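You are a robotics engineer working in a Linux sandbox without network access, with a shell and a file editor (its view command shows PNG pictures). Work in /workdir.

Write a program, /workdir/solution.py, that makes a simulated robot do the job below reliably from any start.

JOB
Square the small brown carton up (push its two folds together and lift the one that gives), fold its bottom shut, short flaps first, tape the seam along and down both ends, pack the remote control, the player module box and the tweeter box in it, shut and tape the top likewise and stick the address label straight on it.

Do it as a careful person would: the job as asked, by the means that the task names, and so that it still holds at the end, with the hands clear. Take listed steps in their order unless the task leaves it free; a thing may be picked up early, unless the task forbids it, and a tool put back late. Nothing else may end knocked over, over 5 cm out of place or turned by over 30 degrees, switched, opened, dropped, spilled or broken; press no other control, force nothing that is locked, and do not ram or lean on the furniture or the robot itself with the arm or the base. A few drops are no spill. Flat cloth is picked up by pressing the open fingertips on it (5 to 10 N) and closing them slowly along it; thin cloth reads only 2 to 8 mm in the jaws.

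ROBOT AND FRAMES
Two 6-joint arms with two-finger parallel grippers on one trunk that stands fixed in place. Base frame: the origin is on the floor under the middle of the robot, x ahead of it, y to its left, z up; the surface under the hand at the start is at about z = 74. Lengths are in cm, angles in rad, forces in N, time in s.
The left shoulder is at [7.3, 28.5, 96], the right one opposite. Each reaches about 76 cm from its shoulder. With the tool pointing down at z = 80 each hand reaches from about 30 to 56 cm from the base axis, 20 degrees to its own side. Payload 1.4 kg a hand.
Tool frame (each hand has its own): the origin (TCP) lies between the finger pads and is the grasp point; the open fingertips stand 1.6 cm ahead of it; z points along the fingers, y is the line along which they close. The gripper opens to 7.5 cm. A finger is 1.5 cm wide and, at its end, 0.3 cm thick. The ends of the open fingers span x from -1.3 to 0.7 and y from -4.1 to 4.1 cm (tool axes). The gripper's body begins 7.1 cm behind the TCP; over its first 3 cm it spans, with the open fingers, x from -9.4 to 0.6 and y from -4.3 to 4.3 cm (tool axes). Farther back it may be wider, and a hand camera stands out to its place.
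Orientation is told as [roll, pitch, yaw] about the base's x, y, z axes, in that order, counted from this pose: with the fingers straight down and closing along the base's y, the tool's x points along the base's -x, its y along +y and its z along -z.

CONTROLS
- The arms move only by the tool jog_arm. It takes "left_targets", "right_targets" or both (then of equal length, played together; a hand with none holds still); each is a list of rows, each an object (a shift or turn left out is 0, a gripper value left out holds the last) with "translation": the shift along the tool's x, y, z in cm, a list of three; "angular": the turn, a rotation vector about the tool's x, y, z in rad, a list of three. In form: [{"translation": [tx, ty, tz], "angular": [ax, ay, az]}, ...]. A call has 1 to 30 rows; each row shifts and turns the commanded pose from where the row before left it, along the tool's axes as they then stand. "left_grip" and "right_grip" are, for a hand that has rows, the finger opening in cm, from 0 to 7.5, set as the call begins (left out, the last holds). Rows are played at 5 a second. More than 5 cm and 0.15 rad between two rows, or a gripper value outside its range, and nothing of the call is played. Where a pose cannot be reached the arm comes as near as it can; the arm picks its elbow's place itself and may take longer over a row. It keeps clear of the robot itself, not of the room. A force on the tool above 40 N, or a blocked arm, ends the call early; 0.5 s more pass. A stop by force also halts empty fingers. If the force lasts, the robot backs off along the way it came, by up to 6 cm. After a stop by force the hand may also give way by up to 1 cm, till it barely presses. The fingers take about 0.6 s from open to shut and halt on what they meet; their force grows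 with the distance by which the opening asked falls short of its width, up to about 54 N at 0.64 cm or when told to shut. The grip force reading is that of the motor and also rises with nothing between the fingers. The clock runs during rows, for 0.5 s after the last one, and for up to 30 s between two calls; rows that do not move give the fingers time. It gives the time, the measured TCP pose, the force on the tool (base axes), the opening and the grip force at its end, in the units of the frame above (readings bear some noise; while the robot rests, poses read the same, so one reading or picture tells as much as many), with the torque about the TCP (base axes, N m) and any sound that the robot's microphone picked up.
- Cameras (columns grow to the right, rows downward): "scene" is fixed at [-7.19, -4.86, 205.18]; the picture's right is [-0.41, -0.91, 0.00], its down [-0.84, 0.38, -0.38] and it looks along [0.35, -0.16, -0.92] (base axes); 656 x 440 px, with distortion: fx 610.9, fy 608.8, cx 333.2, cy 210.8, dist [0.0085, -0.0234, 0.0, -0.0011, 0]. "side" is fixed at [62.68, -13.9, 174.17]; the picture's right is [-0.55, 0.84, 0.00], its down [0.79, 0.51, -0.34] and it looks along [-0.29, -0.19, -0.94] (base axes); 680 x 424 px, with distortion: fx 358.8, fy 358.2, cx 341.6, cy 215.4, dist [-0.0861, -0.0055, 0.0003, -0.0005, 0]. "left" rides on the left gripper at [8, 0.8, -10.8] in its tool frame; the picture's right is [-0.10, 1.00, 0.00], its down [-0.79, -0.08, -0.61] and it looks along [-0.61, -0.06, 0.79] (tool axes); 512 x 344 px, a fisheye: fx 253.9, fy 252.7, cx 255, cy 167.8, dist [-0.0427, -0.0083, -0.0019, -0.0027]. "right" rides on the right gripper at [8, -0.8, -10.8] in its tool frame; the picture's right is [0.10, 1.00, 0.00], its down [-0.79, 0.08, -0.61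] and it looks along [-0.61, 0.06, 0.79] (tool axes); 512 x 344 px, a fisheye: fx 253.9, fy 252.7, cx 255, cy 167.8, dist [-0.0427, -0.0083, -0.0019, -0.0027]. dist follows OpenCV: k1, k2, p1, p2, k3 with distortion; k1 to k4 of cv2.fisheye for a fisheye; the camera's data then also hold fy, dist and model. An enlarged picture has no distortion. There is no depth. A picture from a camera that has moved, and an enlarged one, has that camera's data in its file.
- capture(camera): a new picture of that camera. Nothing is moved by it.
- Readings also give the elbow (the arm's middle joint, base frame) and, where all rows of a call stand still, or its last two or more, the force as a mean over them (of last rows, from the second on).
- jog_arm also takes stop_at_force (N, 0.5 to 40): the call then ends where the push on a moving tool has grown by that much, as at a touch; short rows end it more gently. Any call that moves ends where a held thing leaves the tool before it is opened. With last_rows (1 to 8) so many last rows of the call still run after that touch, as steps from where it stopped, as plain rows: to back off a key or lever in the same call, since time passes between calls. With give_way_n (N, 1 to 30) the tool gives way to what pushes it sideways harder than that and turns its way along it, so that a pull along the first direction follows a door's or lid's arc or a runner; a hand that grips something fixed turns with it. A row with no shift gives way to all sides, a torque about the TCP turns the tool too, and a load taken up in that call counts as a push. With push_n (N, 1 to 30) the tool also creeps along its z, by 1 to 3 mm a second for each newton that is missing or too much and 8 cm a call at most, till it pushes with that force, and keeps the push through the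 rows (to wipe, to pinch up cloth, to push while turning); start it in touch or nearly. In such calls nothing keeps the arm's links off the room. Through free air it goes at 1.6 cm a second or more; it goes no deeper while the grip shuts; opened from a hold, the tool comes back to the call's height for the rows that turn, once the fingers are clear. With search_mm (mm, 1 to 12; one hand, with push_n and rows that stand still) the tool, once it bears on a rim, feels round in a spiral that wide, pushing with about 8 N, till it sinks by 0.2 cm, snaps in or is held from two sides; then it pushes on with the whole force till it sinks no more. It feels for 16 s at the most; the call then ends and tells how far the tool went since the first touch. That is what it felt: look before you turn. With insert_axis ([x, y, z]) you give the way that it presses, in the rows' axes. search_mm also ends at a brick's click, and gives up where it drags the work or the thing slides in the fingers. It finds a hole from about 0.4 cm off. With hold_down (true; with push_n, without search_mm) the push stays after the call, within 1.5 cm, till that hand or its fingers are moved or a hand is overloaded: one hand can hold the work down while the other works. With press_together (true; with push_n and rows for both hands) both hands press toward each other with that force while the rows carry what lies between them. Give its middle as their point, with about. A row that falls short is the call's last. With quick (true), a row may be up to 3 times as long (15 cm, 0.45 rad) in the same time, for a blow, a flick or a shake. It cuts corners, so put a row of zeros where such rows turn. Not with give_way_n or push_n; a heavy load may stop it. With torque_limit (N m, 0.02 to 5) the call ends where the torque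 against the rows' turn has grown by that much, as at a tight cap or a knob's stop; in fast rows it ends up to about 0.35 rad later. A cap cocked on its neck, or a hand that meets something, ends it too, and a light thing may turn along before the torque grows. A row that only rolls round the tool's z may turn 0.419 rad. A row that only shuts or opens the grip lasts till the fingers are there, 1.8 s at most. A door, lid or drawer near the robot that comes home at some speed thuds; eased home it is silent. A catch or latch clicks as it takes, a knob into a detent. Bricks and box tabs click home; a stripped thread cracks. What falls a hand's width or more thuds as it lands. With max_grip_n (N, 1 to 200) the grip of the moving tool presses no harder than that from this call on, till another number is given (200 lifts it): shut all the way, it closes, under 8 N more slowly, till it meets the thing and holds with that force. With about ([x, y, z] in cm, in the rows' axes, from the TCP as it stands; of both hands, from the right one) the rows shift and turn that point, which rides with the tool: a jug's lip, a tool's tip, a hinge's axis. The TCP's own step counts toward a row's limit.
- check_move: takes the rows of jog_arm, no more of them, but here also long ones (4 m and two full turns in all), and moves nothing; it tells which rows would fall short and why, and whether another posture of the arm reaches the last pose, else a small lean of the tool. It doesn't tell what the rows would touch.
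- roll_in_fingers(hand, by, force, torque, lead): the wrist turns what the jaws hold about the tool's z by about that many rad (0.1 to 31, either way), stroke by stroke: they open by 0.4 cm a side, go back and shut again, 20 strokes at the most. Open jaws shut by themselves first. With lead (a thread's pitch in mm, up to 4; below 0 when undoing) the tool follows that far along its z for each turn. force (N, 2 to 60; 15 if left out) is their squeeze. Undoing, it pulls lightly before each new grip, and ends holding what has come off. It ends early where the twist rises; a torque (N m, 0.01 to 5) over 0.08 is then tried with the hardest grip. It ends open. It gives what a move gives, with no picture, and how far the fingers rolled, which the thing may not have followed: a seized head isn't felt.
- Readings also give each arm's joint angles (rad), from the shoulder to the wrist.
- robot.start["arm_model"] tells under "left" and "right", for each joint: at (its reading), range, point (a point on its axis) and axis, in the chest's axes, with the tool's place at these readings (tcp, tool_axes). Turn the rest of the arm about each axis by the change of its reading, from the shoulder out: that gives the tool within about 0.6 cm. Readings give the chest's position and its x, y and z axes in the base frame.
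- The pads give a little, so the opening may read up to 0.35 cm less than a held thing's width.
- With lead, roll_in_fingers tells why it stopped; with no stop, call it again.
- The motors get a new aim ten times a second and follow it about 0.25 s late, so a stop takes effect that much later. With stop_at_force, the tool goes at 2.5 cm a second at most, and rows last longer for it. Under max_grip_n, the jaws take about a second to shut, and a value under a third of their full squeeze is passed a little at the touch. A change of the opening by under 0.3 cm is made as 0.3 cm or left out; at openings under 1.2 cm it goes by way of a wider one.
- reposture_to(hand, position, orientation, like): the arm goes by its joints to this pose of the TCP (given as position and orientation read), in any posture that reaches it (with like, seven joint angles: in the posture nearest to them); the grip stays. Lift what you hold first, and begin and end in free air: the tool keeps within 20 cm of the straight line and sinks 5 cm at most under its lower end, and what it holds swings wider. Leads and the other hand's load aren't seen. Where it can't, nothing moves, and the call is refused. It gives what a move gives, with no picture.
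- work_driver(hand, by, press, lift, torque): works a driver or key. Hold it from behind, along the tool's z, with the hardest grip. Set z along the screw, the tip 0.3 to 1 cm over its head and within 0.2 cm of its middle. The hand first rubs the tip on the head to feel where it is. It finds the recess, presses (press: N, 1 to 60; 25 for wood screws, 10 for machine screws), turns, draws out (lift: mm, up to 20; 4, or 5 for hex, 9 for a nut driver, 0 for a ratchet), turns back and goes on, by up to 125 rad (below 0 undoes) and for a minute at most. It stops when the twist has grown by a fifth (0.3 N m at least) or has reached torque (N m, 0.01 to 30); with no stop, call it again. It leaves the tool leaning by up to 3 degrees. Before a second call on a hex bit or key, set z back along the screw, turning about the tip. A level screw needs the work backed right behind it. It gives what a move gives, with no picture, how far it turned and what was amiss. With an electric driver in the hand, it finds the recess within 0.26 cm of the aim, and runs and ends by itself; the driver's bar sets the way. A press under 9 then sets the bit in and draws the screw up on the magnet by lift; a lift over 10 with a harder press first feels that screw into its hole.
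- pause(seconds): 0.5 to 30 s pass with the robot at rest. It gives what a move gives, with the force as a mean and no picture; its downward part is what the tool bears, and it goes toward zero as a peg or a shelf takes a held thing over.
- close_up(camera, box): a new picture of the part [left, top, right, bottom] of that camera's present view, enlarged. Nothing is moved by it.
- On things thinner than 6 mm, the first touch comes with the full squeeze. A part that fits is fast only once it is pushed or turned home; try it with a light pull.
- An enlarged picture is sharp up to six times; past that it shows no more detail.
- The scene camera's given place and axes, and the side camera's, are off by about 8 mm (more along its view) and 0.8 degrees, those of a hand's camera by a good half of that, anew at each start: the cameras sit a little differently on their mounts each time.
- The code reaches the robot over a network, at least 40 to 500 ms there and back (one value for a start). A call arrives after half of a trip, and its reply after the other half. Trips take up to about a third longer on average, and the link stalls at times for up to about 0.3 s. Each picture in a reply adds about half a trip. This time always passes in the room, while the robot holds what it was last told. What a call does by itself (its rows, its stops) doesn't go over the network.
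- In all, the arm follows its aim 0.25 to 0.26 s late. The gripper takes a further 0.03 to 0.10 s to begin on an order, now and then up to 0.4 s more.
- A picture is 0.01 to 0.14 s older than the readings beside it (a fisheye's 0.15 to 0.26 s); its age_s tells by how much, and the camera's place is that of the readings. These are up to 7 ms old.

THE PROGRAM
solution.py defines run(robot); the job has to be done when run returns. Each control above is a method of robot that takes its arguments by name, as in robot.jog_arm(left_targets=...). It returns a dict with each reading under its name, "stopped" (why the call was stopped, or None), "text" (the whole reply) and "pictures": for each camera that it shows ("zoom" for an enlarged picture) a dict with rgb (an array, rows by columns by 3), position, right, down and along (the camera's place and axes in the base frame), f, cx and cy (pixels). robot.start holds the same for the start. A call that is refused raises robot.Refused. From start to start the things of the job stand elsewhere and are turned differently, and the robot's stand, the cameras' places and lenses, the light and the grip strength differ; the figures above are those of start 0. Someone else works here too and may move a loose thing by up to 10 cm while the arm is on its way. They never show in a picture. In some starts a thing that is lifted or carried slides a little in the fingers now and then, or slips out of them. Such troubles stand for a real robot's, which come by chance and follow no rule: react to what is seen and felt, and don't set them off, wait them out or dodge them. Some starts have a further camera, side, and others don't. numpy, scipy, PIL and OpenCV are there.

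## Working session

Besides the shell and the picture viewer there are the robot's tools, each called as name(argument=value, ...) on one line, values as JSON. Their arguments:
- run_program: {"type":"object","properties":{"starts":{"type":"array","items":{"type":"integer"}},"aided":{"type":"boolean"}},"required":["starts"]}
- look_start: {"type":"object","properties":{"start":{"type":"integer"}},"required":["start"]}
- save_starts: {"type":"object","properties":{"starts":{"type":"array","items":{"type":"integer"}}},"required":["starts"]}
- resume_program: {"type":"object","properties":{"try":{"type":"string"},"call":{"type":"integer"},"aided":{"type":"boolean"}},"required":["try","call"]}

Start 0 reads:
clock: 0.0
left_position: [27.35, 1.76, 95.6]
left_orientation: [0.0, -0.007, -0.002]
left_ft_force: [-0.3, 0.5, -0.4]
left_torque: [-0.01, 0.0, -0.01]
left_grip_width: 7.51
left_grip_force: 0.1
left_joint angles: [0.834, 0.424, 0.0, 1.401, 1.311, 1.576, 0.833]
left_elbow: [14.72, 20.49, 120.1]
right_position: [27.61, -34.72, 97.86]
right_orientation: [0.005, -0.002, 0.007]
right_ft_force: [-0.1, 0.8, 0.4]
right_torque: [0.01, 0.01, 0.03]
right_grip_width: 7.51
right_grip_force: 0.0
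right_joint angles: [-0.182, -0.031, 0.0, 1.861, 1.311, 1.566, -0.188]
right_elbow: [7.2, -30.22, 122.41]
chest position: [0.0, 0.01, 96.0]
chest axes: [[1.0, 0.0, 0.0], [0.0, 1.0, 0.0], [0.0, 0.0, 1.0]]
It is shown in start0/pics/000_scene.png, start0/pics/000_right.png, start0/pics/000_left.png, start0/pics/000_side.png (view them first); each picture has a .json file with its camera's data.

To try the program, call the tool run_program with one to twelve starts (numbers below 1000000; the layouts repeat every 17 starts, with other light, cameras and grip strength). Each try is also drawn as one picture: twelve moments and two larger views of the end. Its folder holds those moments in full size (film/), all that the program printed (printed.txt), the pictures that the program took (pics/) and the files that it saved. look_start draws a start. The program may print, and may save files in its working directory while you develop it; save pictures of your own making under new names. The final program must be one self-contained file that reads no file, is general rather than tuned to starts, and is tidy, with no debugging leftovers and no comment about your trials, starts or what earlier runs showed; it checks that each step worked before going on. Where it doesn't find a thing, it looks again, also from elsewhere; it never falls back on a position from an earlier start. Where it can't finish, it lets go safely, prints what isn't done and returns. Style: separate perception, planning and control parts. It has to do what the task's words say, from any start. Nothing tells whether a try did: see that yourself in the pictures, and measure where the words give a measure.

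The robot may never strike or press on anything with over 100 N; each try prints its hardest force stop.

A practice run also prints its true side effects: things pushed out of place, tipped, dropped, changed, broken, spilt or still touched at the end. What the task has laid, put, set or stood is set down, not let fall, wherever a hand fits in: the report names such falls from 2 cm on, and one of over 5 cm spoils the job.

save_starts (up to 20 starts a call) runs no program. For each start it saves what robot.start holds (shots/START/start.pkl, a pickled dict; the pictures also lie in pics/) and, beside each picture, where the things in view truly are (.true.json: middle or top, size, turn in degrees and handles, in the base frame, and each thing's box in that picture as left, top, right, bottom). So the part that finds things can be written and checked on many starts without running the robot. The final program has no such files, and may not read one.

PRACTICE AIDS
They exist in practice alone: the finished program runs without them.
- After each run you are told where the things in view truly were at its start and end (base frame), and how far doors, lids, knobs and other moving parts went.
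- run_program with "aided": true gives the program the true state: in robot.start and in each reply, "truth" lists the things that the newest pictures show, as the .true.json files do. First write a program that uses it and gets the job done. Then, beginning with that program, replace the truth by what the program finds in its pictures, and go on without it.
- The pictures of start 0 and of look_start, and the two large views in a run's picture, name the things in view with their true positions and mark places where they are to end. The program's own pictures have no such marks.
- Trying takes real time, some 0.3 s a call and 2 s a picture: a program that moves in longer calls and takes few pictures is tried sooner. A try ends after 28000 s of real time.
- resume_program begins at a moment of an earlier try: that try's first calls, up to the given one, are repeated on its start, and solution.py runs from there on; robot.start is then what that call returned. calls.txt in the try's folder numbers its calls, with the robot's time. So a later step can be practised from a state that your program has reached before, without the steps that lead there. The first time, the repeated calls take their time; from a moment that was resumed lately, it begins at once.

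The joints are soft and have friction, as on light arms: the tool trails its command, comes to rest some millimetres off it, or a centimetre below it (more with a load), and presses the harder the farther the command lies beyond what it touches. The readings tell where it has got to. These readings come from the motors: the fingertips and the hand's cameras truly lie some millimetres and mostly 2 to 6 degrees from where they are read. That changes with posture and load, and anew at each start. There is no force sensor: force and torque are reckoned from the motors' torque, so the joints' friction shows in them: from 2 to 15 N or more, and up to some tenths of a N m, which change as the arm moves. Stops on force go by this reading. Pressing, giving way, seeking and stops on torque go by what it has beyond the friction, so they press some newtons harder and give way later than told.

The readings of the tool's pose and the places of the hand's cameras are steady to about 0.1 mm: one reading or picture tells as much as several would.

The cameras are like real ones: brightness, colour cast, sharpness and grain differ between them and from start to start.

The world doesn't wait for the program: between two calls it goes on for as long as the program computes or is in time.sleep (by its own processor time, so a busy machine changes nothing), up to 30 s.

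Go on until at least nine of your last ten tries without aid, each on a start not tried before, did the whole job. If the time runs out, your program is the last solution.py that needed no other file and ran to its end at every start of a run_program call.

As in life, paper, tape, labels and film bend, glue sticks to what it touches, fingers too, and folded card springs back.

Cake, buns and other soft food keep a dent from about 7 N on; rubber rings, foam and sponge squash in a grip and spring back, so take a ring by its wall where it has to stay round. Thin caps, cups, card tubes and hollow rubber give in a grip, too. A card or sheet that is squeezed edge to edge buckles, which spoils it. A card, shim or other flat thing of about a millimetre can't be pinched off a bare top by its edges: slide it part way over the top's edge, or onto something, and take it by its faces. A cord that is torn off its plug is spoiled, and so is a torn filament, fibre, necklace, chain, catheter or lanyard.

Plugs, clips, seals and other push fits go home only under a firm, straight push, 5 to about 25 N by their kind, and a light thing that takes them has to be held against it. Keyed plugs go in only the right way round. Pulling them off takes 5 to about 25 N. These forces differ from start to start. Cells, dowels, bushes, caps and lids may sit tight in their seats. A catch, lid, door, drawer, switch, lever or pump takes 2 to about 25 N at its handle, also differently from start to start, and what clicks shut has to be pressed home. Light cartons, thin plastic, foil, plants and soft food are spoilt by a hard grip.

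```bash
cd /workdir; ls -laR . | head -50; cat start0/pics/*.json; nproc; free -g; python3 -V; pip list 2>/dev/null
```

```text
.:
total 16
drwxr-xr-x  4 agent agent 4096 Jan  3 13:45 .
drwxr-xr-x 22 root  root  4096 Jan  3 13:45 ..
drwxr-xr-x  2 agent agent 4096 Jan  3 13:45 pics
drwxr-xr-x  3 agent agent 4096 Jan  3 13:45 start0

./pics:
total 8
drwxr-xr-x 2 agent agent 4096 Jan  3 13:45 .
drwxr-xr-x 4 agent agent 4096 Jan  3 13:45 ..

./start0:
total 12
drwxr-xr-x 3 agent agent 4096 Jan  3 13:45 .
drwxr-xr-x 4 agent agent 4096 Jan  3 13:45 ..
drwxr-xr-x 2 agent agent 4096 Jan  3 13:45 pics

./start0/pics:
total 1320
drwxr-xr-x 2 agent agent   4096 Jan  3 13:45 .
drwxr-xr-x 3 agent agent   4096 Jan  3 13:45 ..
-rw-r--r-- 1 agent agent    273 Jan  1  1970 000_left.json
-rw-r--r-- 1 agent agent 258438 Jan  1  1970 000_left.png
-rw-r--r-- 1 agent agent    275 Jan  1  1970 000_right.json
-rw-r--r-- 1 agent agent 240089 Jan  1  1970 000_right.png
-rw-r--r-- 1 agent agent    272 Jan  1  1970 000_scene.json
-rw-r--r-- 1 agent agent 370015 Jan  1  1970 000_scene.png
-rw-r--r-- 1 agent agent    276 Jan  1  1970 000_side.json
-rw-r--r-- 1 agent agent 447609 Jan  1  1970 000_side.png
{"position": [19.3, 2.58, 106.32], "right": [0.1008, 0.9949, 0.0016], "down": [0.7824, -0.0803, 0.6177], "along": [0.6146, -0.061, -0.7864], "f": 253.9, "cx": 255.0, "cy": 167.8, "fy": 252.7, "dist": [-0.0427, -0.0083, -0.0019, -0.0027], "model": "fisheye", "age_s": 0.227}{"position": [19.58, -35.63, 108.58], "right": [-0.1034, 0.9946, 0.0061], "down": [0.7853, 0.0779, 0.6143], "along": [0.6105, 0.0682, -0.789], "f": 253.9, "cx": 255.0, "cy": 167.8, "fy": 252.7, "dist": [-0.0427, -0.0083, -0.0019, -0.0027], "model": "fisheye", "age_s": 0.215}{"position": [-7.19, -4.86, 205.18], "right": [-0.4087, -0.9127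, 0.0], "down": [-0.8428, 0.3775, -0.3836], "along": [0.3501, -0.1568, -0.9235], "f": 610.9, "cx": 333.2, "cy": 210.8, "fy": 608.8, "dist": [0.0085, -0.0234, 0.0, -0.0011, 0], "model": "radial", "age_s": 0.02}{"position": [62.68, -13.9, 174.17], "right": [-0.5467, 0.8373, 0.0], "down": [0.7862, 0.5133, -0.3442], "along": [-0.2882, -0.1881, -0.9389], "f": 358.8, "cx": 341.6, "cy": 215.4, "fy": 358.2, "dist": [-0.0861, -0.0055, 0.0003, -0.0005, 0], "model": "radial", "age_s": 0.048}2
               total        used        free      shared  buff/cache   available
Mem:               3           0           3           0           0           3
Swap:              0           0           0
Python 3.13.15
```

View /workdir/start0/pics/000_scene.png

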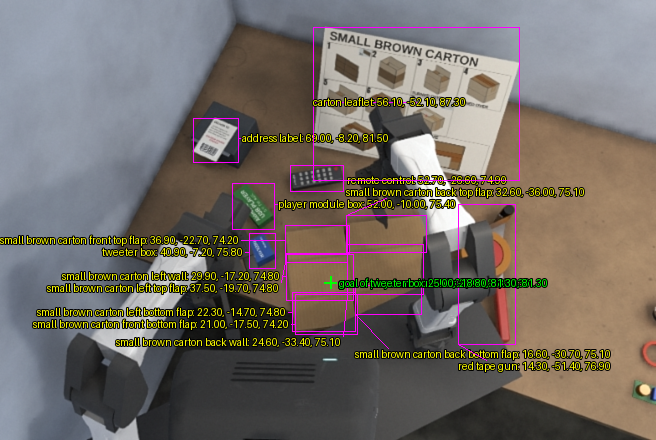

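View /workdir/start0/pics/000_side.png

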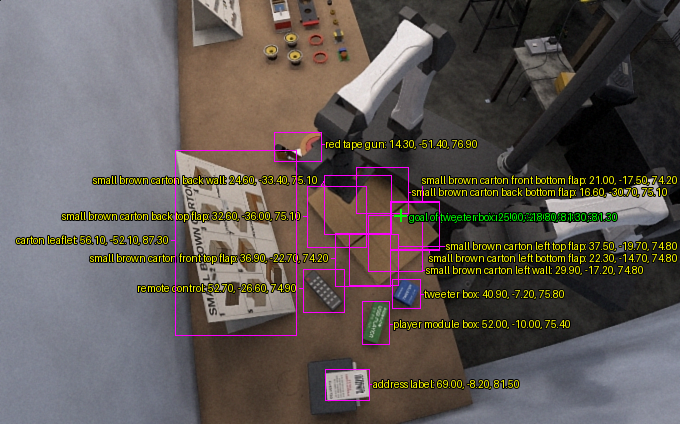

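View /workdir/start0/pics/000_left.png

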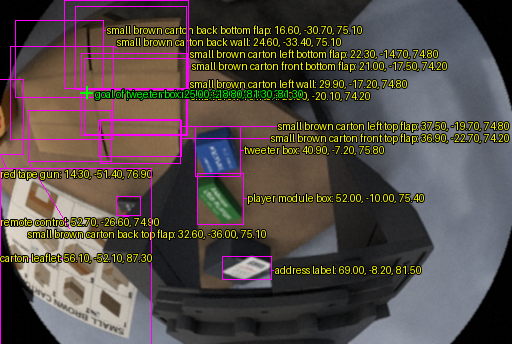

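View /workdir/start0/pics/000_right.png

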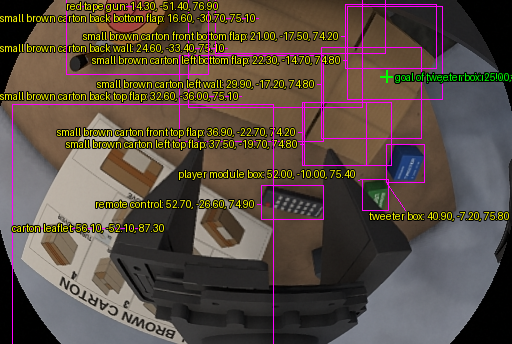

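save_starts(starts=[0,1,2,3,4,5,6,7,8,9,10,11,12,13,14,15,16])

```text
shots/0: start.pkl, pics/000_scene.true.json, pics/000_right.true.json, pics/000_left.true.json, pics/000_side.true.json
shots/1: start.pkl, pics/000_scene.true.json, pics/000_right.true.json, pics/000_left.true.json, pics/000_side.true.json
shots/2: start.pkl, pics/000_scene.true.json, pics/000_right.true.json, pics/000_left.true.json, pics/000_side.true.json
shots/3: start.pkl, pics/000_scene.true.json, pics/000_right.true.json, pics/000_left.true.json, pics/000_side.true.json
shots/4: start.pkl, pics/000_scene.true.json, pics/000_right.true.json, pics/000_left.true.json, pics/000_side.true.json
shots/5: start.pkl, pics/000_scene.true.json, pics/000_right.true.json, pics/000_left.true.json, pics/000_side.true.json
shots/6: start.pkl, pics/000_scene.true.json, pics/000_right.true.json, pics/000_left.true.json, pics/000_side.true.json
shots/7: start.pkl, pics/000_scene.true.json, pics/000_right.true.json, pics/000_left.true.json, pics/000_side.true.json
shots/8: start.pkl, pics/000_scene.true.json, pics/000_right.true.json, pics/000_left.true.json, pics/000_side.true.json
shots/9: start.pkl, pics/000_scene.true.json, pics/000_right.true.json, pics/000_left.true.json, pics/000_side.true.json
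shots/10: start.pkl, pics/000_scene.true.json, pics/000_right.true.json, pics/000_left.true.json, pics/000_side.true.json
shots/11: start.pkl, pics/000_scene.true.json, pics/000_right.true.json, pics/000_left.true.json, pics/000_side.true.json
shots/12: start.pkl, pics/000_scene.true.json, pics/000_right.true.json, pics/000_left.true.json, pics/000_side.true.json
shots/13: start.pkl, pics/000_scene.true.json, pics/000_right.true.json, pics/000_left.true.json, pics/000_side.true.json
shots/14: start.pkl, pics/000_scene.true.json, pics/000_right.true.json, pics/000_left.true.json, pics/000_side.true.json
shots/15: start.pkl, pics/000_scene.true.json, pics/000_right.true.json, pics/000_left.true.json, pics/000_side.true.json
shots/16: start.pkl, pics/000_scene.true.json, pics/000_right.true.json, pics/000_left.true.json, pics/000_side.true.json
```

```bash
cd /workdir; ls -R shots | head -30; ls pics | head; python3 -c "
import numpy, scipy, cv2, PIL; print(numpy.__version__, scipy.__version__, cv2.__version__, PIL.__version__)"; python3 -c "import matplotlib; print(matplotlib.__version__)"; python3 -c "import mujoco"; which gcc g++
```

```text
shots:
0
1
10
11
12
13
14
15
16
2
3
4
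5
6
7
8
9

shots/0:
pics
start.pkl

shots/0/pics:
000_left.json
000_left.png
000_left.true.json
000_right.json
000_right.png
000_right.true.json
2.3.5 1.16.1 4.12.0 12.3.0Traceback (most recent call last):
  File "<string>", line 1, in <module>
    import matplotlib; print(matplotlib.__version__)
    ^^^^^^^^^^^^^^^^^
ModuleNotFoundError: No module named 'matplotlib'
which: no gcc in (/usr/local/sbin:/usr/local/bin:/usr/sbin:/usr/bin:/sbin:/bin)
which: no g++ in (/usr/local/sbin:/usr/local/bin:/usr/sbin:/usr/bin:/sbin:/bin)
```

```bash
cd /workdir; cat shots/0/pics/000_scene.true.json; echo; python3 -c "
import pickle
s=pickle.load(open('shots/0/start.pkl','rb'))
for k,v in s.items():
    if k=='pictures':
        for c,p in v.items(): print(c,{kk:(vv if kk!='rgb' else vv.shape) for kk,vv in p.items()})
    else: print(k,':',v)
"
```

```text
{"time_s": 0.0, "things": [{"name": "small brown carton", "centre": [29.0, -20.1, 74.2], "size": [20.0, 9.6, 0.4], "yaw": -108.0, "tilt": 0, "foot_top_z": [74.0, 74.3]}, {"name": "remote control", "centre": [52.7, -26.6, 74.9], "size": [4.2, 12.5, 1.9], "yaw": 166.0, "tilt": 0, "foot_top_z": [74.0, 75.9], "box": [290, 165, 343, 191]}, {"name": "small brown carton inside", "top": [25.0, -18.8, 81.3], "size": [18.8, 12.8], "yaw": -108.0}, {"name": "player module box", "centre": [52.0, -10.0, 75.4], "size": [10.5, 4.2, 2.8], "yaw": 14.0, "tilt": 0, "foot_top_z": [74.0, 76.8], "box": [232, 183, 274, 229]}, {"name": "tweeter box", "centre": [40.9, -7.2, 75.8], "size": [5.6, 5.2, 3.6], "yaw": -176.0, "tilt": 0, "foot_top_z": [74.0, 77.6], "box": [249, 233, 275, 268]}, {"name": "address label", "centre": [69.0, -8.2, 81.5], "size": [6.2, 10.0, 0.0], "yaw": -141.0, "tilt": 0, "foot_top_z": [81.4, 81.6], "box": [193, 118, 238, 162]}, {"name":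 "small brown carton back wall", "centre": [24.6, -33.4, 75.1], "moves": "turns", "axis": [-0.95, 0.31, 0.0], "pivot": [21.5, -42.9, 74.9], "now": 178.0, "shut_open": [90.0, 0.0], "box": [347, 244, 423, 294]}, {"name": "small brown carton back top flap", "centre": [32.6, -36.0, 75.1], "handles": [[35.2, -36.8, 75.1]], "moves": "turns", "axis": [0.31, 0.95, 0.0], "pivot": [29.2, -34.9, 75.1], "now": 0.0, "shut_open": [90.0, 0.0], "box": [346, 215, 426, 252]}, {"name": "small brown carton back bottom flap", "centre": [16.6, -30.7, 75.1], "handles": [[13.0, -33.0, 75.1]], "moves": "turns", "axis": [-0.31, -0.95, 0.0], "pivot": [20.0, -31.9, 75.1], "now": 0.0, "shut_open": [90.0, 0.0], "box": [355, 285, 421, 314]}, {"name": "small brown carton left bottom flap", "centre": [22.3, -14.7, 74.8], "handles": [[19.0, -16.0, 74.9]], "moves": "turns", "axis": [-0.31, -0.95, 0.03], "pivot": [25.7, -15.8, 74.8], "now": 0.0, "shut_open": [90.0, 0.0], "box": [292, 292, 355, 331]}, {"name": "small brown carton left wall", "centre": [29.9, -17.2, 74.8], "moves": "turns", "axis": [-0.95, 0.31, 0.0], "pivot": [27.7, -23.9, 74.9], "now": 2.0, "shut_open": [90.0, 0.0], "box": [286, 254, 353, 300]}, {"name": "small brown carton front top flap", "centre": [36.9, -22.7, 74.2], "handles": [[39.5, -23.5, 74.2]], "moves": "turns", "axis": [-0.31, -0.95, 0.0], "pivot": [33.6, -21.6, 74.2], "now": 0.0, "shut_open": [90.0, 0.0], "box": [285, 225, 349, 253]}, {"name": "small brown carton front bottom flap", "centre": [21.0, -17.5, 74.2], "handles": [[19.4, -13.5, 74.2]], "moves": "turns", "axis": [0.31, 0.95, 0.0], "pivot": [24.4, -18.6, 74.2], "now": 0.0, "shut_open": [90.0, 0.0], "box": [295, 294, 357, 334]}, {"name": "small brown carton left top flap", "centre": [37.5, -19.7, 74.8], "handles": [[40.1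, -20.6, 74.8]], "moves": "turns", "axis": [0.31, 0.95, -0.03], "pivot": [34.1, -18.6, 74.8], "now": 0.0, "shut_open": [90.0, 0.0], "box": [285, 225, 347, 262]}, {"name": "red tape gun", "centre": [14.3, -51.4, 76.9], "size": [30.7, 12.5, 5.8], "yaw": -26.0, "tilt": 0, "foot_top_z": [74.0, 79.8], "handles": [[5.1, -48.8, 76.9]], "box": [458, 204, 515, 344]}, {"name": "carton leaflet", "centre": [56.1, -52.1, 87.3], "size": [42.0, 19.3, 26.5], "yaw": -128.0, "tilt": 0, "foot_top_z": [74.0, 100.5], "box": [313, 27, 519, 180]}]}
stopped : None
text : clock: 0.0
left_position: [27.35, 1.76, 95.6]
left_orientation: [0.0, -0.007, -0.002]
left_ft_force: [-0.3, 0.5, -0.4]
left_torque: [-0.01, 0.0, -0.01]
left_grip_width: 7.51
left_grip_force: 0.1
left_joint angles: [0.834, 0.424, 0.0, 1.401, 1.311, 1.576, 0.833]
left_elbow: [14.72, 20.49, 120.1]
right_position: [27.61, -34.72, 97.86]
right_orientation: [0.005, -0.002, 0.007]
right_ft_force: [-0.1, 0.8, 0.4]
right_torque: [0.01, 0.01, 0.03]
right_grip_width: 7.51
right_grip_force: 0.0
right_joint angles: [-0.182, -0.031, 0.0, 1.861, 1.311, 1.566, -0.188]
right_elbow: [7.2, -30.22, 122.41]
chest position: [0.0, 0.01, 96.0]
chest axes: [[1.0, 0.0, 0.0], [0.0, 1.0, 0.0], [0.0, 0.0, 1.0]]
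clock : 0.0
left_position : [27.35, 1.76, 95.6]
left_orientation : [0.0, -0.007, -0.002]
left_ft_force : [-0.3, 0.5, -0.4]
left_torque : [-0.01, 0.0, -0.01]
left_grip_width : 7.51
left_grip_force : 0.1
left_joint angles : [0.834, 0.424, 0.0, 1.401, 1.311, 1.576, 0.833]
left_elbow : [14.72, 20.49, 120.1]
right_position : [27.61, -34.72, 97.86]
right_orientation : [0.005, -0.002, 0.007]
right_ft_force : [-0.1, 0.8, 0.4]
right_torque : [0.01, 0.01, 0.03]
right_grip_width : 7.51
right_grip_force : 0.0
right_joint angles : [-0.182, -0.031, 0.0, 1.861, 1.311, 1.566, -0.188]
right_elbow : [7.2, -30.22, 122.41]
chest position : [0.0, 0.01, 96.0]
chest axes : [[1.0, 0.0, 0.0], [0.0, 1.0, 0.0], [0.0, 0.0, 1.0]]
scene {'position': array([ -7.19,  -4.86, 205.18]), 'right': array([-0.4087, -0.9127,  0.    ]), 'down': array([-0.8428,  0.3775, -0.3836]), 'along': array([ 0.3501, -0.1568, -0.9235]), 'f': 610.9, 'cx': 333.2, 'cy': 210.8, 'fy': 608.8, 'dist': array([ 0.0085, -0.0234,  0.    , -0.0011,  0.    ]), 'model': 'radial', 'age_s': 0.02, 'rgb': (440, 656, 3)}
right {'position': array([ 19.58, -35.63, 108.58]), 'right': array([-0.1034,  0.9946,  0.0061]), 'down': array([0.7853, 0.0779, 0.6143]), 'along': array([ 0.6105,  0.0682, -0.789 ]), 'f': 253.9, 'cx': 255.0, 'cy': 167.8, 'fy': 252.7, 'dist': array([-0.0427, -0.0083, -0.0019, -0.0027]), 'model': 'fisheye', 'age_s': 0.215, 'rgb': (344, 512, 3)}
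left {'position': array([ 19.3 ,   2.58, 106.32]), 'right': array([0.1008, 0.9949, 0.0016]), 'down': array([ 0.7824, -0.0803,  0.6177]), 'along': array([ 0.6146, -0.061 , -0.7864]), 'f': 253.9, 'cx': 255.0, 'cy': 167.8, 'fy': 252.7, 'dist': array([-0.0427, -0.0083, -0.0019, -0.0027]), 'model': 'fisheye', 'age_s': 0.227, 'rgb': (344, 512, 3)}
side {'position': array([ 62.68, -13.9 , 174.17]), 'right': array([-0.5467,  0.8373,  0.    ]), 'down': array([ 0.7862,  0.5133, -0.3442]), 'along': array([-0.2882, -0.1881, -0.9389]), 'f': 358.8, 'cx': 341.6, 'cy': 215.4, 'fy': 358.2, 'dist': array([-0.0861, -0.0055,  0.0003, -0.0005,  0.    ]), 'model': 'radial', 'age_s': 0.048, 'rgb': (424, 680, 3)}
arm_model : {'left': {'at': [0.83427, 0.42481, 0.0, 1.40185, 1.30987, 1.57603, 0.83182], 'range': [[-2.58309, 3.01942], [-1.53589, 2.05949], [0.0, 0.0], [0.03491, 3.05433], [-1.53589, 1.53589], [0.03491, 3.10669], [-2.05949, 2.05949]], 'point': [[6.0, 30.0, -4.09], [7.34, 28.52, 0.0], [7.34, 28.52, 0.0], [14.65, 20.46, 24.05], [31.59, 1.77, 23.65], [34.27, -1.18, 16.27], [31.64, 1.75, 12.72]], 'axis': [[0.0, 0.0, -1.0], [0.7408, 0.6717, 0.0], [0.0, 0.0, 0.0], [0.7408, 0.6717, 0.0], [0.7408, 0.6717, 0.0], [0.6717, -0.7408, 0.0049], [-0.0071, 0.0001, 1.0]], 'slides': [False, False, False, False, False, False, False], 'tcp': [27.34, 1.76, -0.41], 'tool_axes': [[-1.0, 0.0025, -0.0071], [0.0025, 1.0, -0.0001], [0.0071, -0.0001, -1.0]]}, 'right': {'at': [-0.18151, -0.03072, 0.0, 1.86104, 1.31022, 1.56521, -0.1885], 'range': [[-2.58309, 3.01942], [-1.53589, 2.05949], [0.0, 0.0], [0.03491, 3.05433], [-1.53589, 1.53589], [0.03491, 3.10669], [-2.05949, 2.05949]], 'point': [[6.0, -30.0, -4.09], [7.97, -30.36, 0.0], [7.97, -30.36, 0.0], [7.17, -30.21, 26.39], [31.98, -34.77, 25.9], [35.87, -35.48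, 18.5], [31.99, -34.75, 14.97]], 'axis': [[0.0, 0.0, 1.0], [0.1806, 0.9836, 0.0], [0.0, 0.0, 0.0], [0.1806, 0.9836, 0.0], [0.1806, 0.9836, 0.0], [-0.9836, 0.1806, -0.0009], [0.0019, 0.0054, -1.0]], 'slides': [False, False, False, False, False, False, False], 'tcp': [27.62, -34.71, 1.86], 'tool_axes': [[-1.0, -0.0069, -0.002], [-0.0069, 1.0, 0.0054], [0.0019, 0.0054, -1.0]]}}
```

View /workdir/shots/0/pics/000_scene.png

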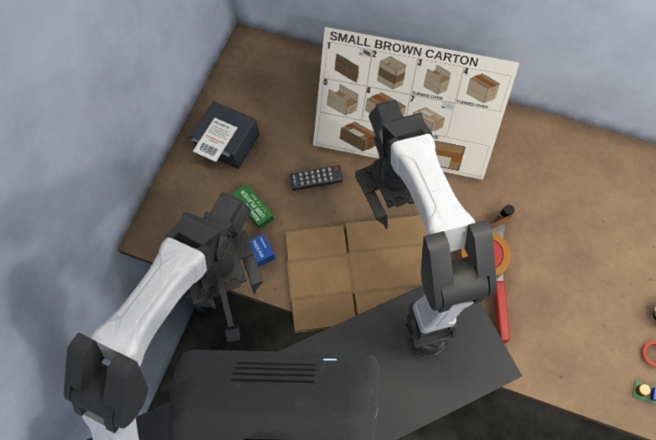

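```bash
cd /workdir; mkdir -p tmp; cat > tmp/mont.py <<'E'
import sys, cv2, numpy as np
def mont(files, out, cols=3, w=656):
    ims=[]
    for f in files:
        im=cv2.imread(f)
        if im is None: continue
        s=w/im.shape[1]; im=cv2.resize(im,(w,int(im.shape[0]*s)),interpolation=cv2.INTER_AREA if s<1 else cv2.INTER_CUBIC)
        cv2.putText(im,'/'.join(f.split('/')[-3:]),(4,14),0,0.45,(0,255,255),1)
        ims.append(im)
    h=max(i.shape[0] for i in ims)
    ims=[np.pad(i,((0,h-i.shape[0]),(0,0),(0,0))) for i in ims]
    while len(ims)%cols: ims.append(np.zeros_like(ims[0]))
    cv2.imwrite(out,np.vstack([np.hstack(ims[i:i+cols]) for i in range(0,len(ims),cols)]))
if __name__=='__main__':
    mont(sys.argv[4:],sys.argv[1],int(sys.argv[2]),int(sys.argv[3]))
E
python3 tmp/mont.py tmp/a.png 3 600 shots/{1,2,3,4,5,6,7,8}/pics/000_scene.png
python3 tmp/mont.py tmp/b.png 3 600 shots/{9,10,11,12,13,14,15,16}/pics/000_scene.png
python3 - <<'E'
import json,glob,pickle
for s in range(17):
    T={}
    for f in glob.glob(f'shots/{s}/pics/*.true.json'):
        for t in json.load(open(f))['things']: T[t['name']]=t
    st=pickle.load(open(f'shots/{s}/start.pkl','rb'))
    print(s, st['left_position'], st['right_position'], st['chest position'], st['pictures']['scene']['position'], st['pictures']['side']['position'] if 'side' in st['pictures'] else None)
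    for n,t in T.items():
        if 'flap' in n or 'wall' in n: continue
        print('    ',n,t.get('centre',t.get('top')),t.get('size'),t.get('yaw'),t.get('handles',''))
E
```

```text
0 [27.35, 1.76, 95.6] [27.61, -34.72, 97.86] [0.0, 0.01, 96.0] [ -7.19  -4.86 205.18] [ 62.68 -13.9  174.17]
     small brown carton [29.0, -20.1, 74.2] [20.0, 9.6, 0.4] -108.0 
     remote control [52.7, -26.6, 74.9] [4.2, 12.5, 1.9] 166.0 
     small brown carton inside [25.0, -18.8, 81.3] [18.8, 12.8] -108.0 
     player module box [52.0, -10.0, 75.4] [10.5, 4.2, 2.8] 14.0 
     tweeter box [40.9, -7.2, 75.8] [5.6, 5.2, 3.6] -176.0 
     address label [69.0, -8.2, 81.5] [6.2, 10.0, 0.0] -141.0 
     red tape gun [14.3, -51.4, 76.9] [30.7, 12.5, 5.8] -26.0 [[5.1, -48.8, 76.9]]
     carton leaflet [56.1, -52.1, 87.3] [42.0, 19.3, 26.5] -128.0 
1 [26.79, 5.1, 99.14] [33.87, -20.15, 95.44] [-0.0, 0.01, 96.0] [ 31.25   4.31 178.84] [ 10.34 -82.18 136.95]
     remote control [50.0, -16.0, 74.9] [4.2, 12.5, 1.9] -176.0 
     small brown carton inside [29.7, -10.9, 81.3] [18.8, 12.8] -137.0 
     player module box [51.9, 10.0, 75.4] [10.5, 4.2, 2.8] -178.0 
     tweeter box [55.0, -4.6, 75.8] [5.6, 5.2, 3.6] 89.0 
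     address label [65.9, -10.6, 81.5] [6.2, 10.0, 0.0] -131.0 
     carton leaflet [52.9, -49.6, 87.3] [42.0, 19.3, 26.5] -133.0 
     label feeder [68.4, -12.8, 77.7] [12.0, 11.8, 7.5] -131.0 
2 [31.8, 34.9, 95.46] [27.18, 1.87, 95.32] [0.01, -0.0, 95.99] [  1.9    9.92 177.75] [ 63.37  29.3  211.09]
     small brown carton [25.4, 3.5, 74.2] [20.0, 9.6, 0.4] -82.0 
     remote control [48.9, 15.4, 74.9] [4.2, 12.5, 1.9] 88.0 
     small brown carton inside [21.2, 2.8, 81.3] [18.8, 12.8] -82.0 
     player module box [38.6, 40.5, 75.4] [10.5, 4.2, 2.8] 109.0 
     tweeter box [31.4, 21.9, 75.8] [5.6, 5.2, 3.6] 38.0 
     address label [48.4, 37.5, 81.5] [6.2, 10.0, 0.0] -86.0 
     label feeder [51.7, 37.7, 77.7] [12.0, 11.8, 7.5] -86.0 
     red tape gun [35.4, -36.9, 76.9] [30.7, 12.5, 5.8] 6.0 [[26.3, -39.7, 76.9]]
3 [26.98, -3.24, 95.68] [30.84, -32.77, 101.4] [-0.0, 0.0, 95.99] [ 7.8700e+00 -1.3000e-01  2.0572e+02] [ 58.74 -11.52 172.37]
     small brown carton [31.3, -29.7, 74.2] [20.0, 9.6, 0.4] -128.0 
     remote control [50.2, -2.2, 74.9] [4.2, 12.5, 1.9] 154.0 
     small brown carton inside [28.0, -27.2, 81.3] [18.8, 12.8] -128.0 
     player module box [51.5, -24.2, 75.4] [10.5, 4.2, 2.8] -39.0 
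     tweeter box [37.8, -10.9, 75.8] [5.6, 5.2, 3.6] -35.0 
     address label [62.4, -16.9, 81.5] [6.2, 10.0, 0.0] -120.0 
     carton leaflet [55.5, -58.3, 87.3] [42.0, 19.3, 26.5] -134.0 
     label feeder [65.2, -18.5, 77.7] [12.0, 11.8, 7.5] -120.0 
4 [26.48, 6.13, 100.39] [30.16, -25.34, 95.52] [0.01, -0.01, 96.0] [ 39.87  16.49 168.57] [ 53.55 -43.27 168.55]
     small brown carton [39.6, -22.9, 74.2] [20.0, 9.6, 0.4] -128.0 
     remote control [50.0, 3.1, 74.9] [4.2, 12.5, 1.9] -156.0 
     small brown carton inside [36.3, -20.4, 81.3] [18.8, 12.8] -128.0 
     player module box [59.2, 7.9, 75.4] [10.5, 4.2, 2.8] -39.0 
     tweeter box [36.0, -0.9, 75.8] [5.6, 5.2, 3.6] -93.0 
     address label [64.8, -4.7, 81.5] [6.2, 10.0, 0.0] -103.0 
     carton leaflet [58.2, -46.1, 87.3] [42.0, 19.3, 26.5] -136.0 
     red tape gun [9.5, -55.9, 76.9] [30.7, 12.5, 5.8] -15.0 [[0.0, -55.2, 76.9]]
5 [32.03, 10.05, 95.44] [34.01, -20.0, 95.41] [-0.0, 0.02, 96.0] [  2.44  -0.19 147.91] [ 33.99   1.83 174.45]
     remote control [47.7, -1.6, 74.9] [4.2, 12.5, 1.9] 30.0 
     small brown carton inside [29.1, -7.1, 81.3] [18.8, 12.8] -149.0 
     player module box [47.4, 18.5, 75.4] [10.5, 4.2, 2.8] -122.0 
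     tweeter box [51.8, 6.7, 75.8] [5.6, 5.2, 3.6] -21.0 
     address label [66.7, 1.8, 81.5] [6.2, 10.0, 0.0] -153.0 
     carton leaflet [50.0, -35.8, 87.3] [42.0, 19.3, 26.5] -128.0 
     label feeder [68.2, -1.1, 77.7] [12.0, 11.8, 7.5] -153.0 
     red tape gun [17.7, -56.2, 76.9] [30.7, 12.5, 5.8] -21.0 [[8.4, -54.4, 76.9]]
6 [30.94, 37.47, 95.26] [25.69, -29.88, 95.49] [0.0, 0.01, 96.0] [ 46.72  17.37 184.66] [ 52.88 -46.76 217.94]
     small brown carton [45.6, -33.5, 74.2] [20.0, 9.6, 0.4] -144.0 
     remote control [55.9, -9.8, 74.9] [4.2, 12.5, 1.9] -47.0 
     small brown carton inside [43.1, -30.1, 81.3] [18.8, 12.8] -144.0 
     player module box [51.8, -1.0, 75.4] [10.5, 4.2, 2.8] 76.0 
     tweeter box [69.8, -5.8, 75.8] [5.6, 5.2, 3.6] -41.0 
     address label [60.3, -17.1, 81.5] [6.2, 10.0, 0.0] -156.0 
     red tape gun [9.7, -53.8, 76.9] [30.7, 12.5, 5.8] -66.0 [[4.3, -46.0, 76.9]]
     label feeder [61.6, -20.1, 77.7] [12.0, 11.8, 7.5] -156.0 
7 [27.35, -1.22, 95.65] [39.79, -30.04, 94.58] [0.01, 0.02, 96.0] [  1.79  -2.13 147.63] [ 51.71 -24.54 170.23]
     small brown carton [23.8, -21.7, 74.2] [20.0, 9.6, 0.4] -123.0 
     remote control [48.5, -17.2, 74.9] [4.2, 12.5, 1.9] -143.0 
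     small brown carton inside [20.3, -19.4, 81.3] [18.8, 12.8] -123.0 
     player module box [49.4, 7.7, 75.4] [10.5, 4.2, 2.8] -43.0 
     tweeter box [33.3, -6.3, 75.8] [5.6, 5.2, 3.6] 35.0 
     address label [52.7, -6.1, 81.5] [6.2, 10.0, 0.0] -136.0 
     carton leaflet [50.6, -45.7, 87.3] [42.0, 19.3, 26.5] -127.0 
     label feeder [55.0, -8.5, 77.7] [12.0, 11.8, 7.5] -136.0 
8 [27.16, -2.39, 95.68] [27.76, -27.97, 101.01] [0.0, -0.01, 96.0] [ -2.82 -97.38 121.6 ] [  3.56 -23.51 174.56]
     remote control [42.3, 6.7, 74.9] [4.2, 12.5, 1.9] 12.0 
     small brown carton inside [33.4, -24.7, 81.3] [18.8, 12.8] -150.0 
     player module box [31.7, -5.5, 75.4] [10.5, 4.2, 2.8] -50.0 
     tweeter box [48.3, -6.5, 75.8] [5.6, 5.2, 3.6] -124.0 
     address label [56.2, -11.2, 81.5] [6.2, 10.0, 0.0] -117.0 
9 [27.31, 28.39, 101.57] [27.09, 3.16, 95.44] [0.01, 0.01, 95.99] [ 10.9  12.4 177.7] [ 25.3  -66.16 137.28]
     small brown carton [28.5, 2.3, 74.2] [20.0, 9.6, 0.4] -72.0 
     remote control [39.7, 21.6, 74.9] [4.2, 12.5, 1.9] -40.0 
     small brown carton inside [24.5, 1.0, 81.3] [18.8, 12.8] -72.0 
     player module box [23.8, 25.6, 75.4] [10.5, 4.2, 2.8] 112.0 
     tweeter box [32.1, 33.9, 75.8] [5.6, 5.2, 3.6] -91.0 
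     address label [44.6, 37.2, 81.5] [6.2, 10.0, 0.0] -62.0 
10 [26.95, 4.9, 98.12] [32.79, -21.91, 95.48] [-0.0, -0.02, 96.0] [ 26.1   28.09 201.65] [ 16.04 -53.64 201.62]
     remote control [37.9, -3.1, 74.9] [4.2, 12.5, 1.9] -157.0 
     small brown carton inside [30.7, -19.4, 81.3] [18.8, 12.8] -132.0 
     player module box [41.9, 11.6, 75.4] [10.5, 4.2, 2.8] -128.0 
     tweeter box [58.4, 5.3, 75.8] [5.6, 5.2, 3.6] 177.0 
     address label [67.4, -4.8, 81.5] [6.2, 10.0, 0.0] -148.0 
     carton leaflet [58.6, -45.5, 87.3] [42.0, 19.3, 26.5] -125.0 
     label feeder [69.1, -7.6, 77.7] [12.0, 11.8, 7.5] -148.0 
11 [32.39, 8.74, 95.47] [28.4, -17.55, 99.71] [-0.0, -0.01, 95.98] [   5.53 -100.19  112.2 ] [ 29.75  21.2  175.62]
     remote control [55.8, -10.2, 74.9] [4.2, 12.5, 1.9] 41.0 
     small brown carton inside [30.2, -15.6, 81.3] [18.8, 12.8] -138.0 
     player module box [39.9, -0.5, 75.4] [10.5, 4.2, 2.8] 134.0 
     tweeter box [55.5, 10.3, 75.8] [5.6, 5.2, 3.6] -46.0 
     address label [63.5, -2.1, 81.5] [6.2, 10.0, 0.0] -119.0 
     label feeder [66.3, -3.7, 77.7] [12.0, 11.8, 7.5] -119.0 
12 [33.99, 33.68, 95.52] [27.29, -1.46, 95.32] [0.01, 0.0, 96.01] [ 24.55 -17.71 174.66] [ 76.29 -21.18 207.55]
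     remote control [46.0, 34.4, 74.9] [4.2, 12.5, 1.9] -169.0 
     small brown carton inside [45.6, 2.7, 81.3] [18.8, 12.8] -110.0 
     player module box [35.8, 23.0, 75.4] [10.5, 4.2, 2.8] 163.0 
     tweeter box [35.4, 35.7, 75.8] [5.6, 5.2, 3.6] 145.0 
     address label [55.7, 22.3, 81.5] [6.2, 10.0, 0.0] -79.0 
     label feeder [58.9, 22.9, 77.7] [12.0, 11.8, 7.5] -79.0 
     red tape gun [39.8, -39.8, 76.9] [30.7, 12.5, 5.8] 7.0 [[30.7, -42.6, 76.9]]
13 [27.25, 3.43, 95.58] [33.29, -26.52, 98.17] [0.01, -0.01, 95.98] [ 46.12  -7.5  183.53] [-74.44 -80.72 192.84]
     remote control [49.3, -3.3, 74.9] [4.2, 12.5, 1.9] 35.0 
     small brown carton inside [38.9, -20.3, 81.3] [18.8, 12.8] -116.0 
     player module box [54.9, 6.9, 75.4] [10.5, 4.2, 2.8] 176.0 
     tweeter box [67.2, 10.1, 75.8] [5.6, 5.2, 3.6] -76.0 
     address label [70.3, -0.8, 81.5] [6.2, 10.0, 0.0] -118.0 
     red tape gun [17.7, -51.4, 76.9] [30.7, 12.5, 5.8] -17.0 [[8.2, -50.3, 76.9]]
     carton leaflet [52.1, -55.2, 87.3] [42.0, 19.3, 26.5] -125.0 
14 [27.38, 0.6, 95.62] [31.45, -27.47, 95.47] [-0.01, 0.01, 96.02] [ 12.35  15.74 204.47] [ 84.11 -26.83 204.46]
     small brown carton [35.1, -26.9, 74.2] [20.0, 9.6, 0.4] -165.0 
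     remote control [44.6, -6.1, 74.9] [4.2, 12.5, 1.9] 78.0 
     small brown carton inside [34.0, -22.9, 81.3] [18.8, 12.8] -165.0 
     player module box [53.2, 6.9, 75.4] [10.5, 4.2, 2.8] 43.0 
     tweeter box [56.1, -20.3, 75.8] [5.6, 5.2, 3.6] 43.0 
     address label [67.5, -22.5, 81.5] [6.2, 10.0, 0.0] -108.0 
     carton leaflet [52.1, -55.7, 87.3] [42.0, 19.3, 26.5] -130.0 
15 [27.03, -4.52, 95.64] [29.23, -30.76, 95.48] [0.02, -0.01, 96.0] [  0.64  -3.72 147.39] [ 12.4  -15.64 176.42]
     small brown carton [25.0, -25.4, 74.2] [20.0, 9.6, 0.4] -127.0 
     remote control [37.1, -13.5, 74.9] [4.2, 12.5, 1.9] -136.0 
     small brown carton inside [21.7, -22.8, 81.3] [18.8, 12.8] -127.0 
     player module box [29.7, -3.7, 75.4] [10.5, 4.2, 2.8] -137.0 
     tweeter box [42.3, -5.2, 75.8] [5.6, 5.2, 3.6] -125.0 
     address label [49.8, -10.9, 81.5] [6.2, 10.0, 0.0] -142.0 
     carton leaflet [31.6, -58.6, 87.3] [42.0, 19.3, 26.5] -139.0 
     label feeder [51.8, -13.5, 77.7] [12.0, 11.8, 7.5] -142.0 
16 [26.72, 5.57, 95.57] [39.82, -29.94, 95.58] [-0.01, -0.0, 96.02] [ 40.39   6.63 173.7 ] [-126.15  -53.74  213.58]
     small brown carton [37.8, -23.3, 74.2] [20.0, 9.6, 0.4] -136.0 
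     remote control [40.1, -1.9, 74.9] [4.2, 12.5, 1.9] 40.0 
     small brown carton inside [34.9, -20.3, 81.3] [18.8, 12.8] -136.0 
     player module box [53.9, 10.1, 75.4] [10.5, 4.2, 2.8] 80.0 
     tweeter box [48.0, 0.9, 75.8] [5.6, 5.2, 3.6] 153.0 
     address label [60.7, -3.6, 81.5] [6.2, 10.0, 0.0] -117.0 
     carton leaflet [51.7, -44.9, 87.3] [42.0, 19.3, 26.5] -139.0 
```

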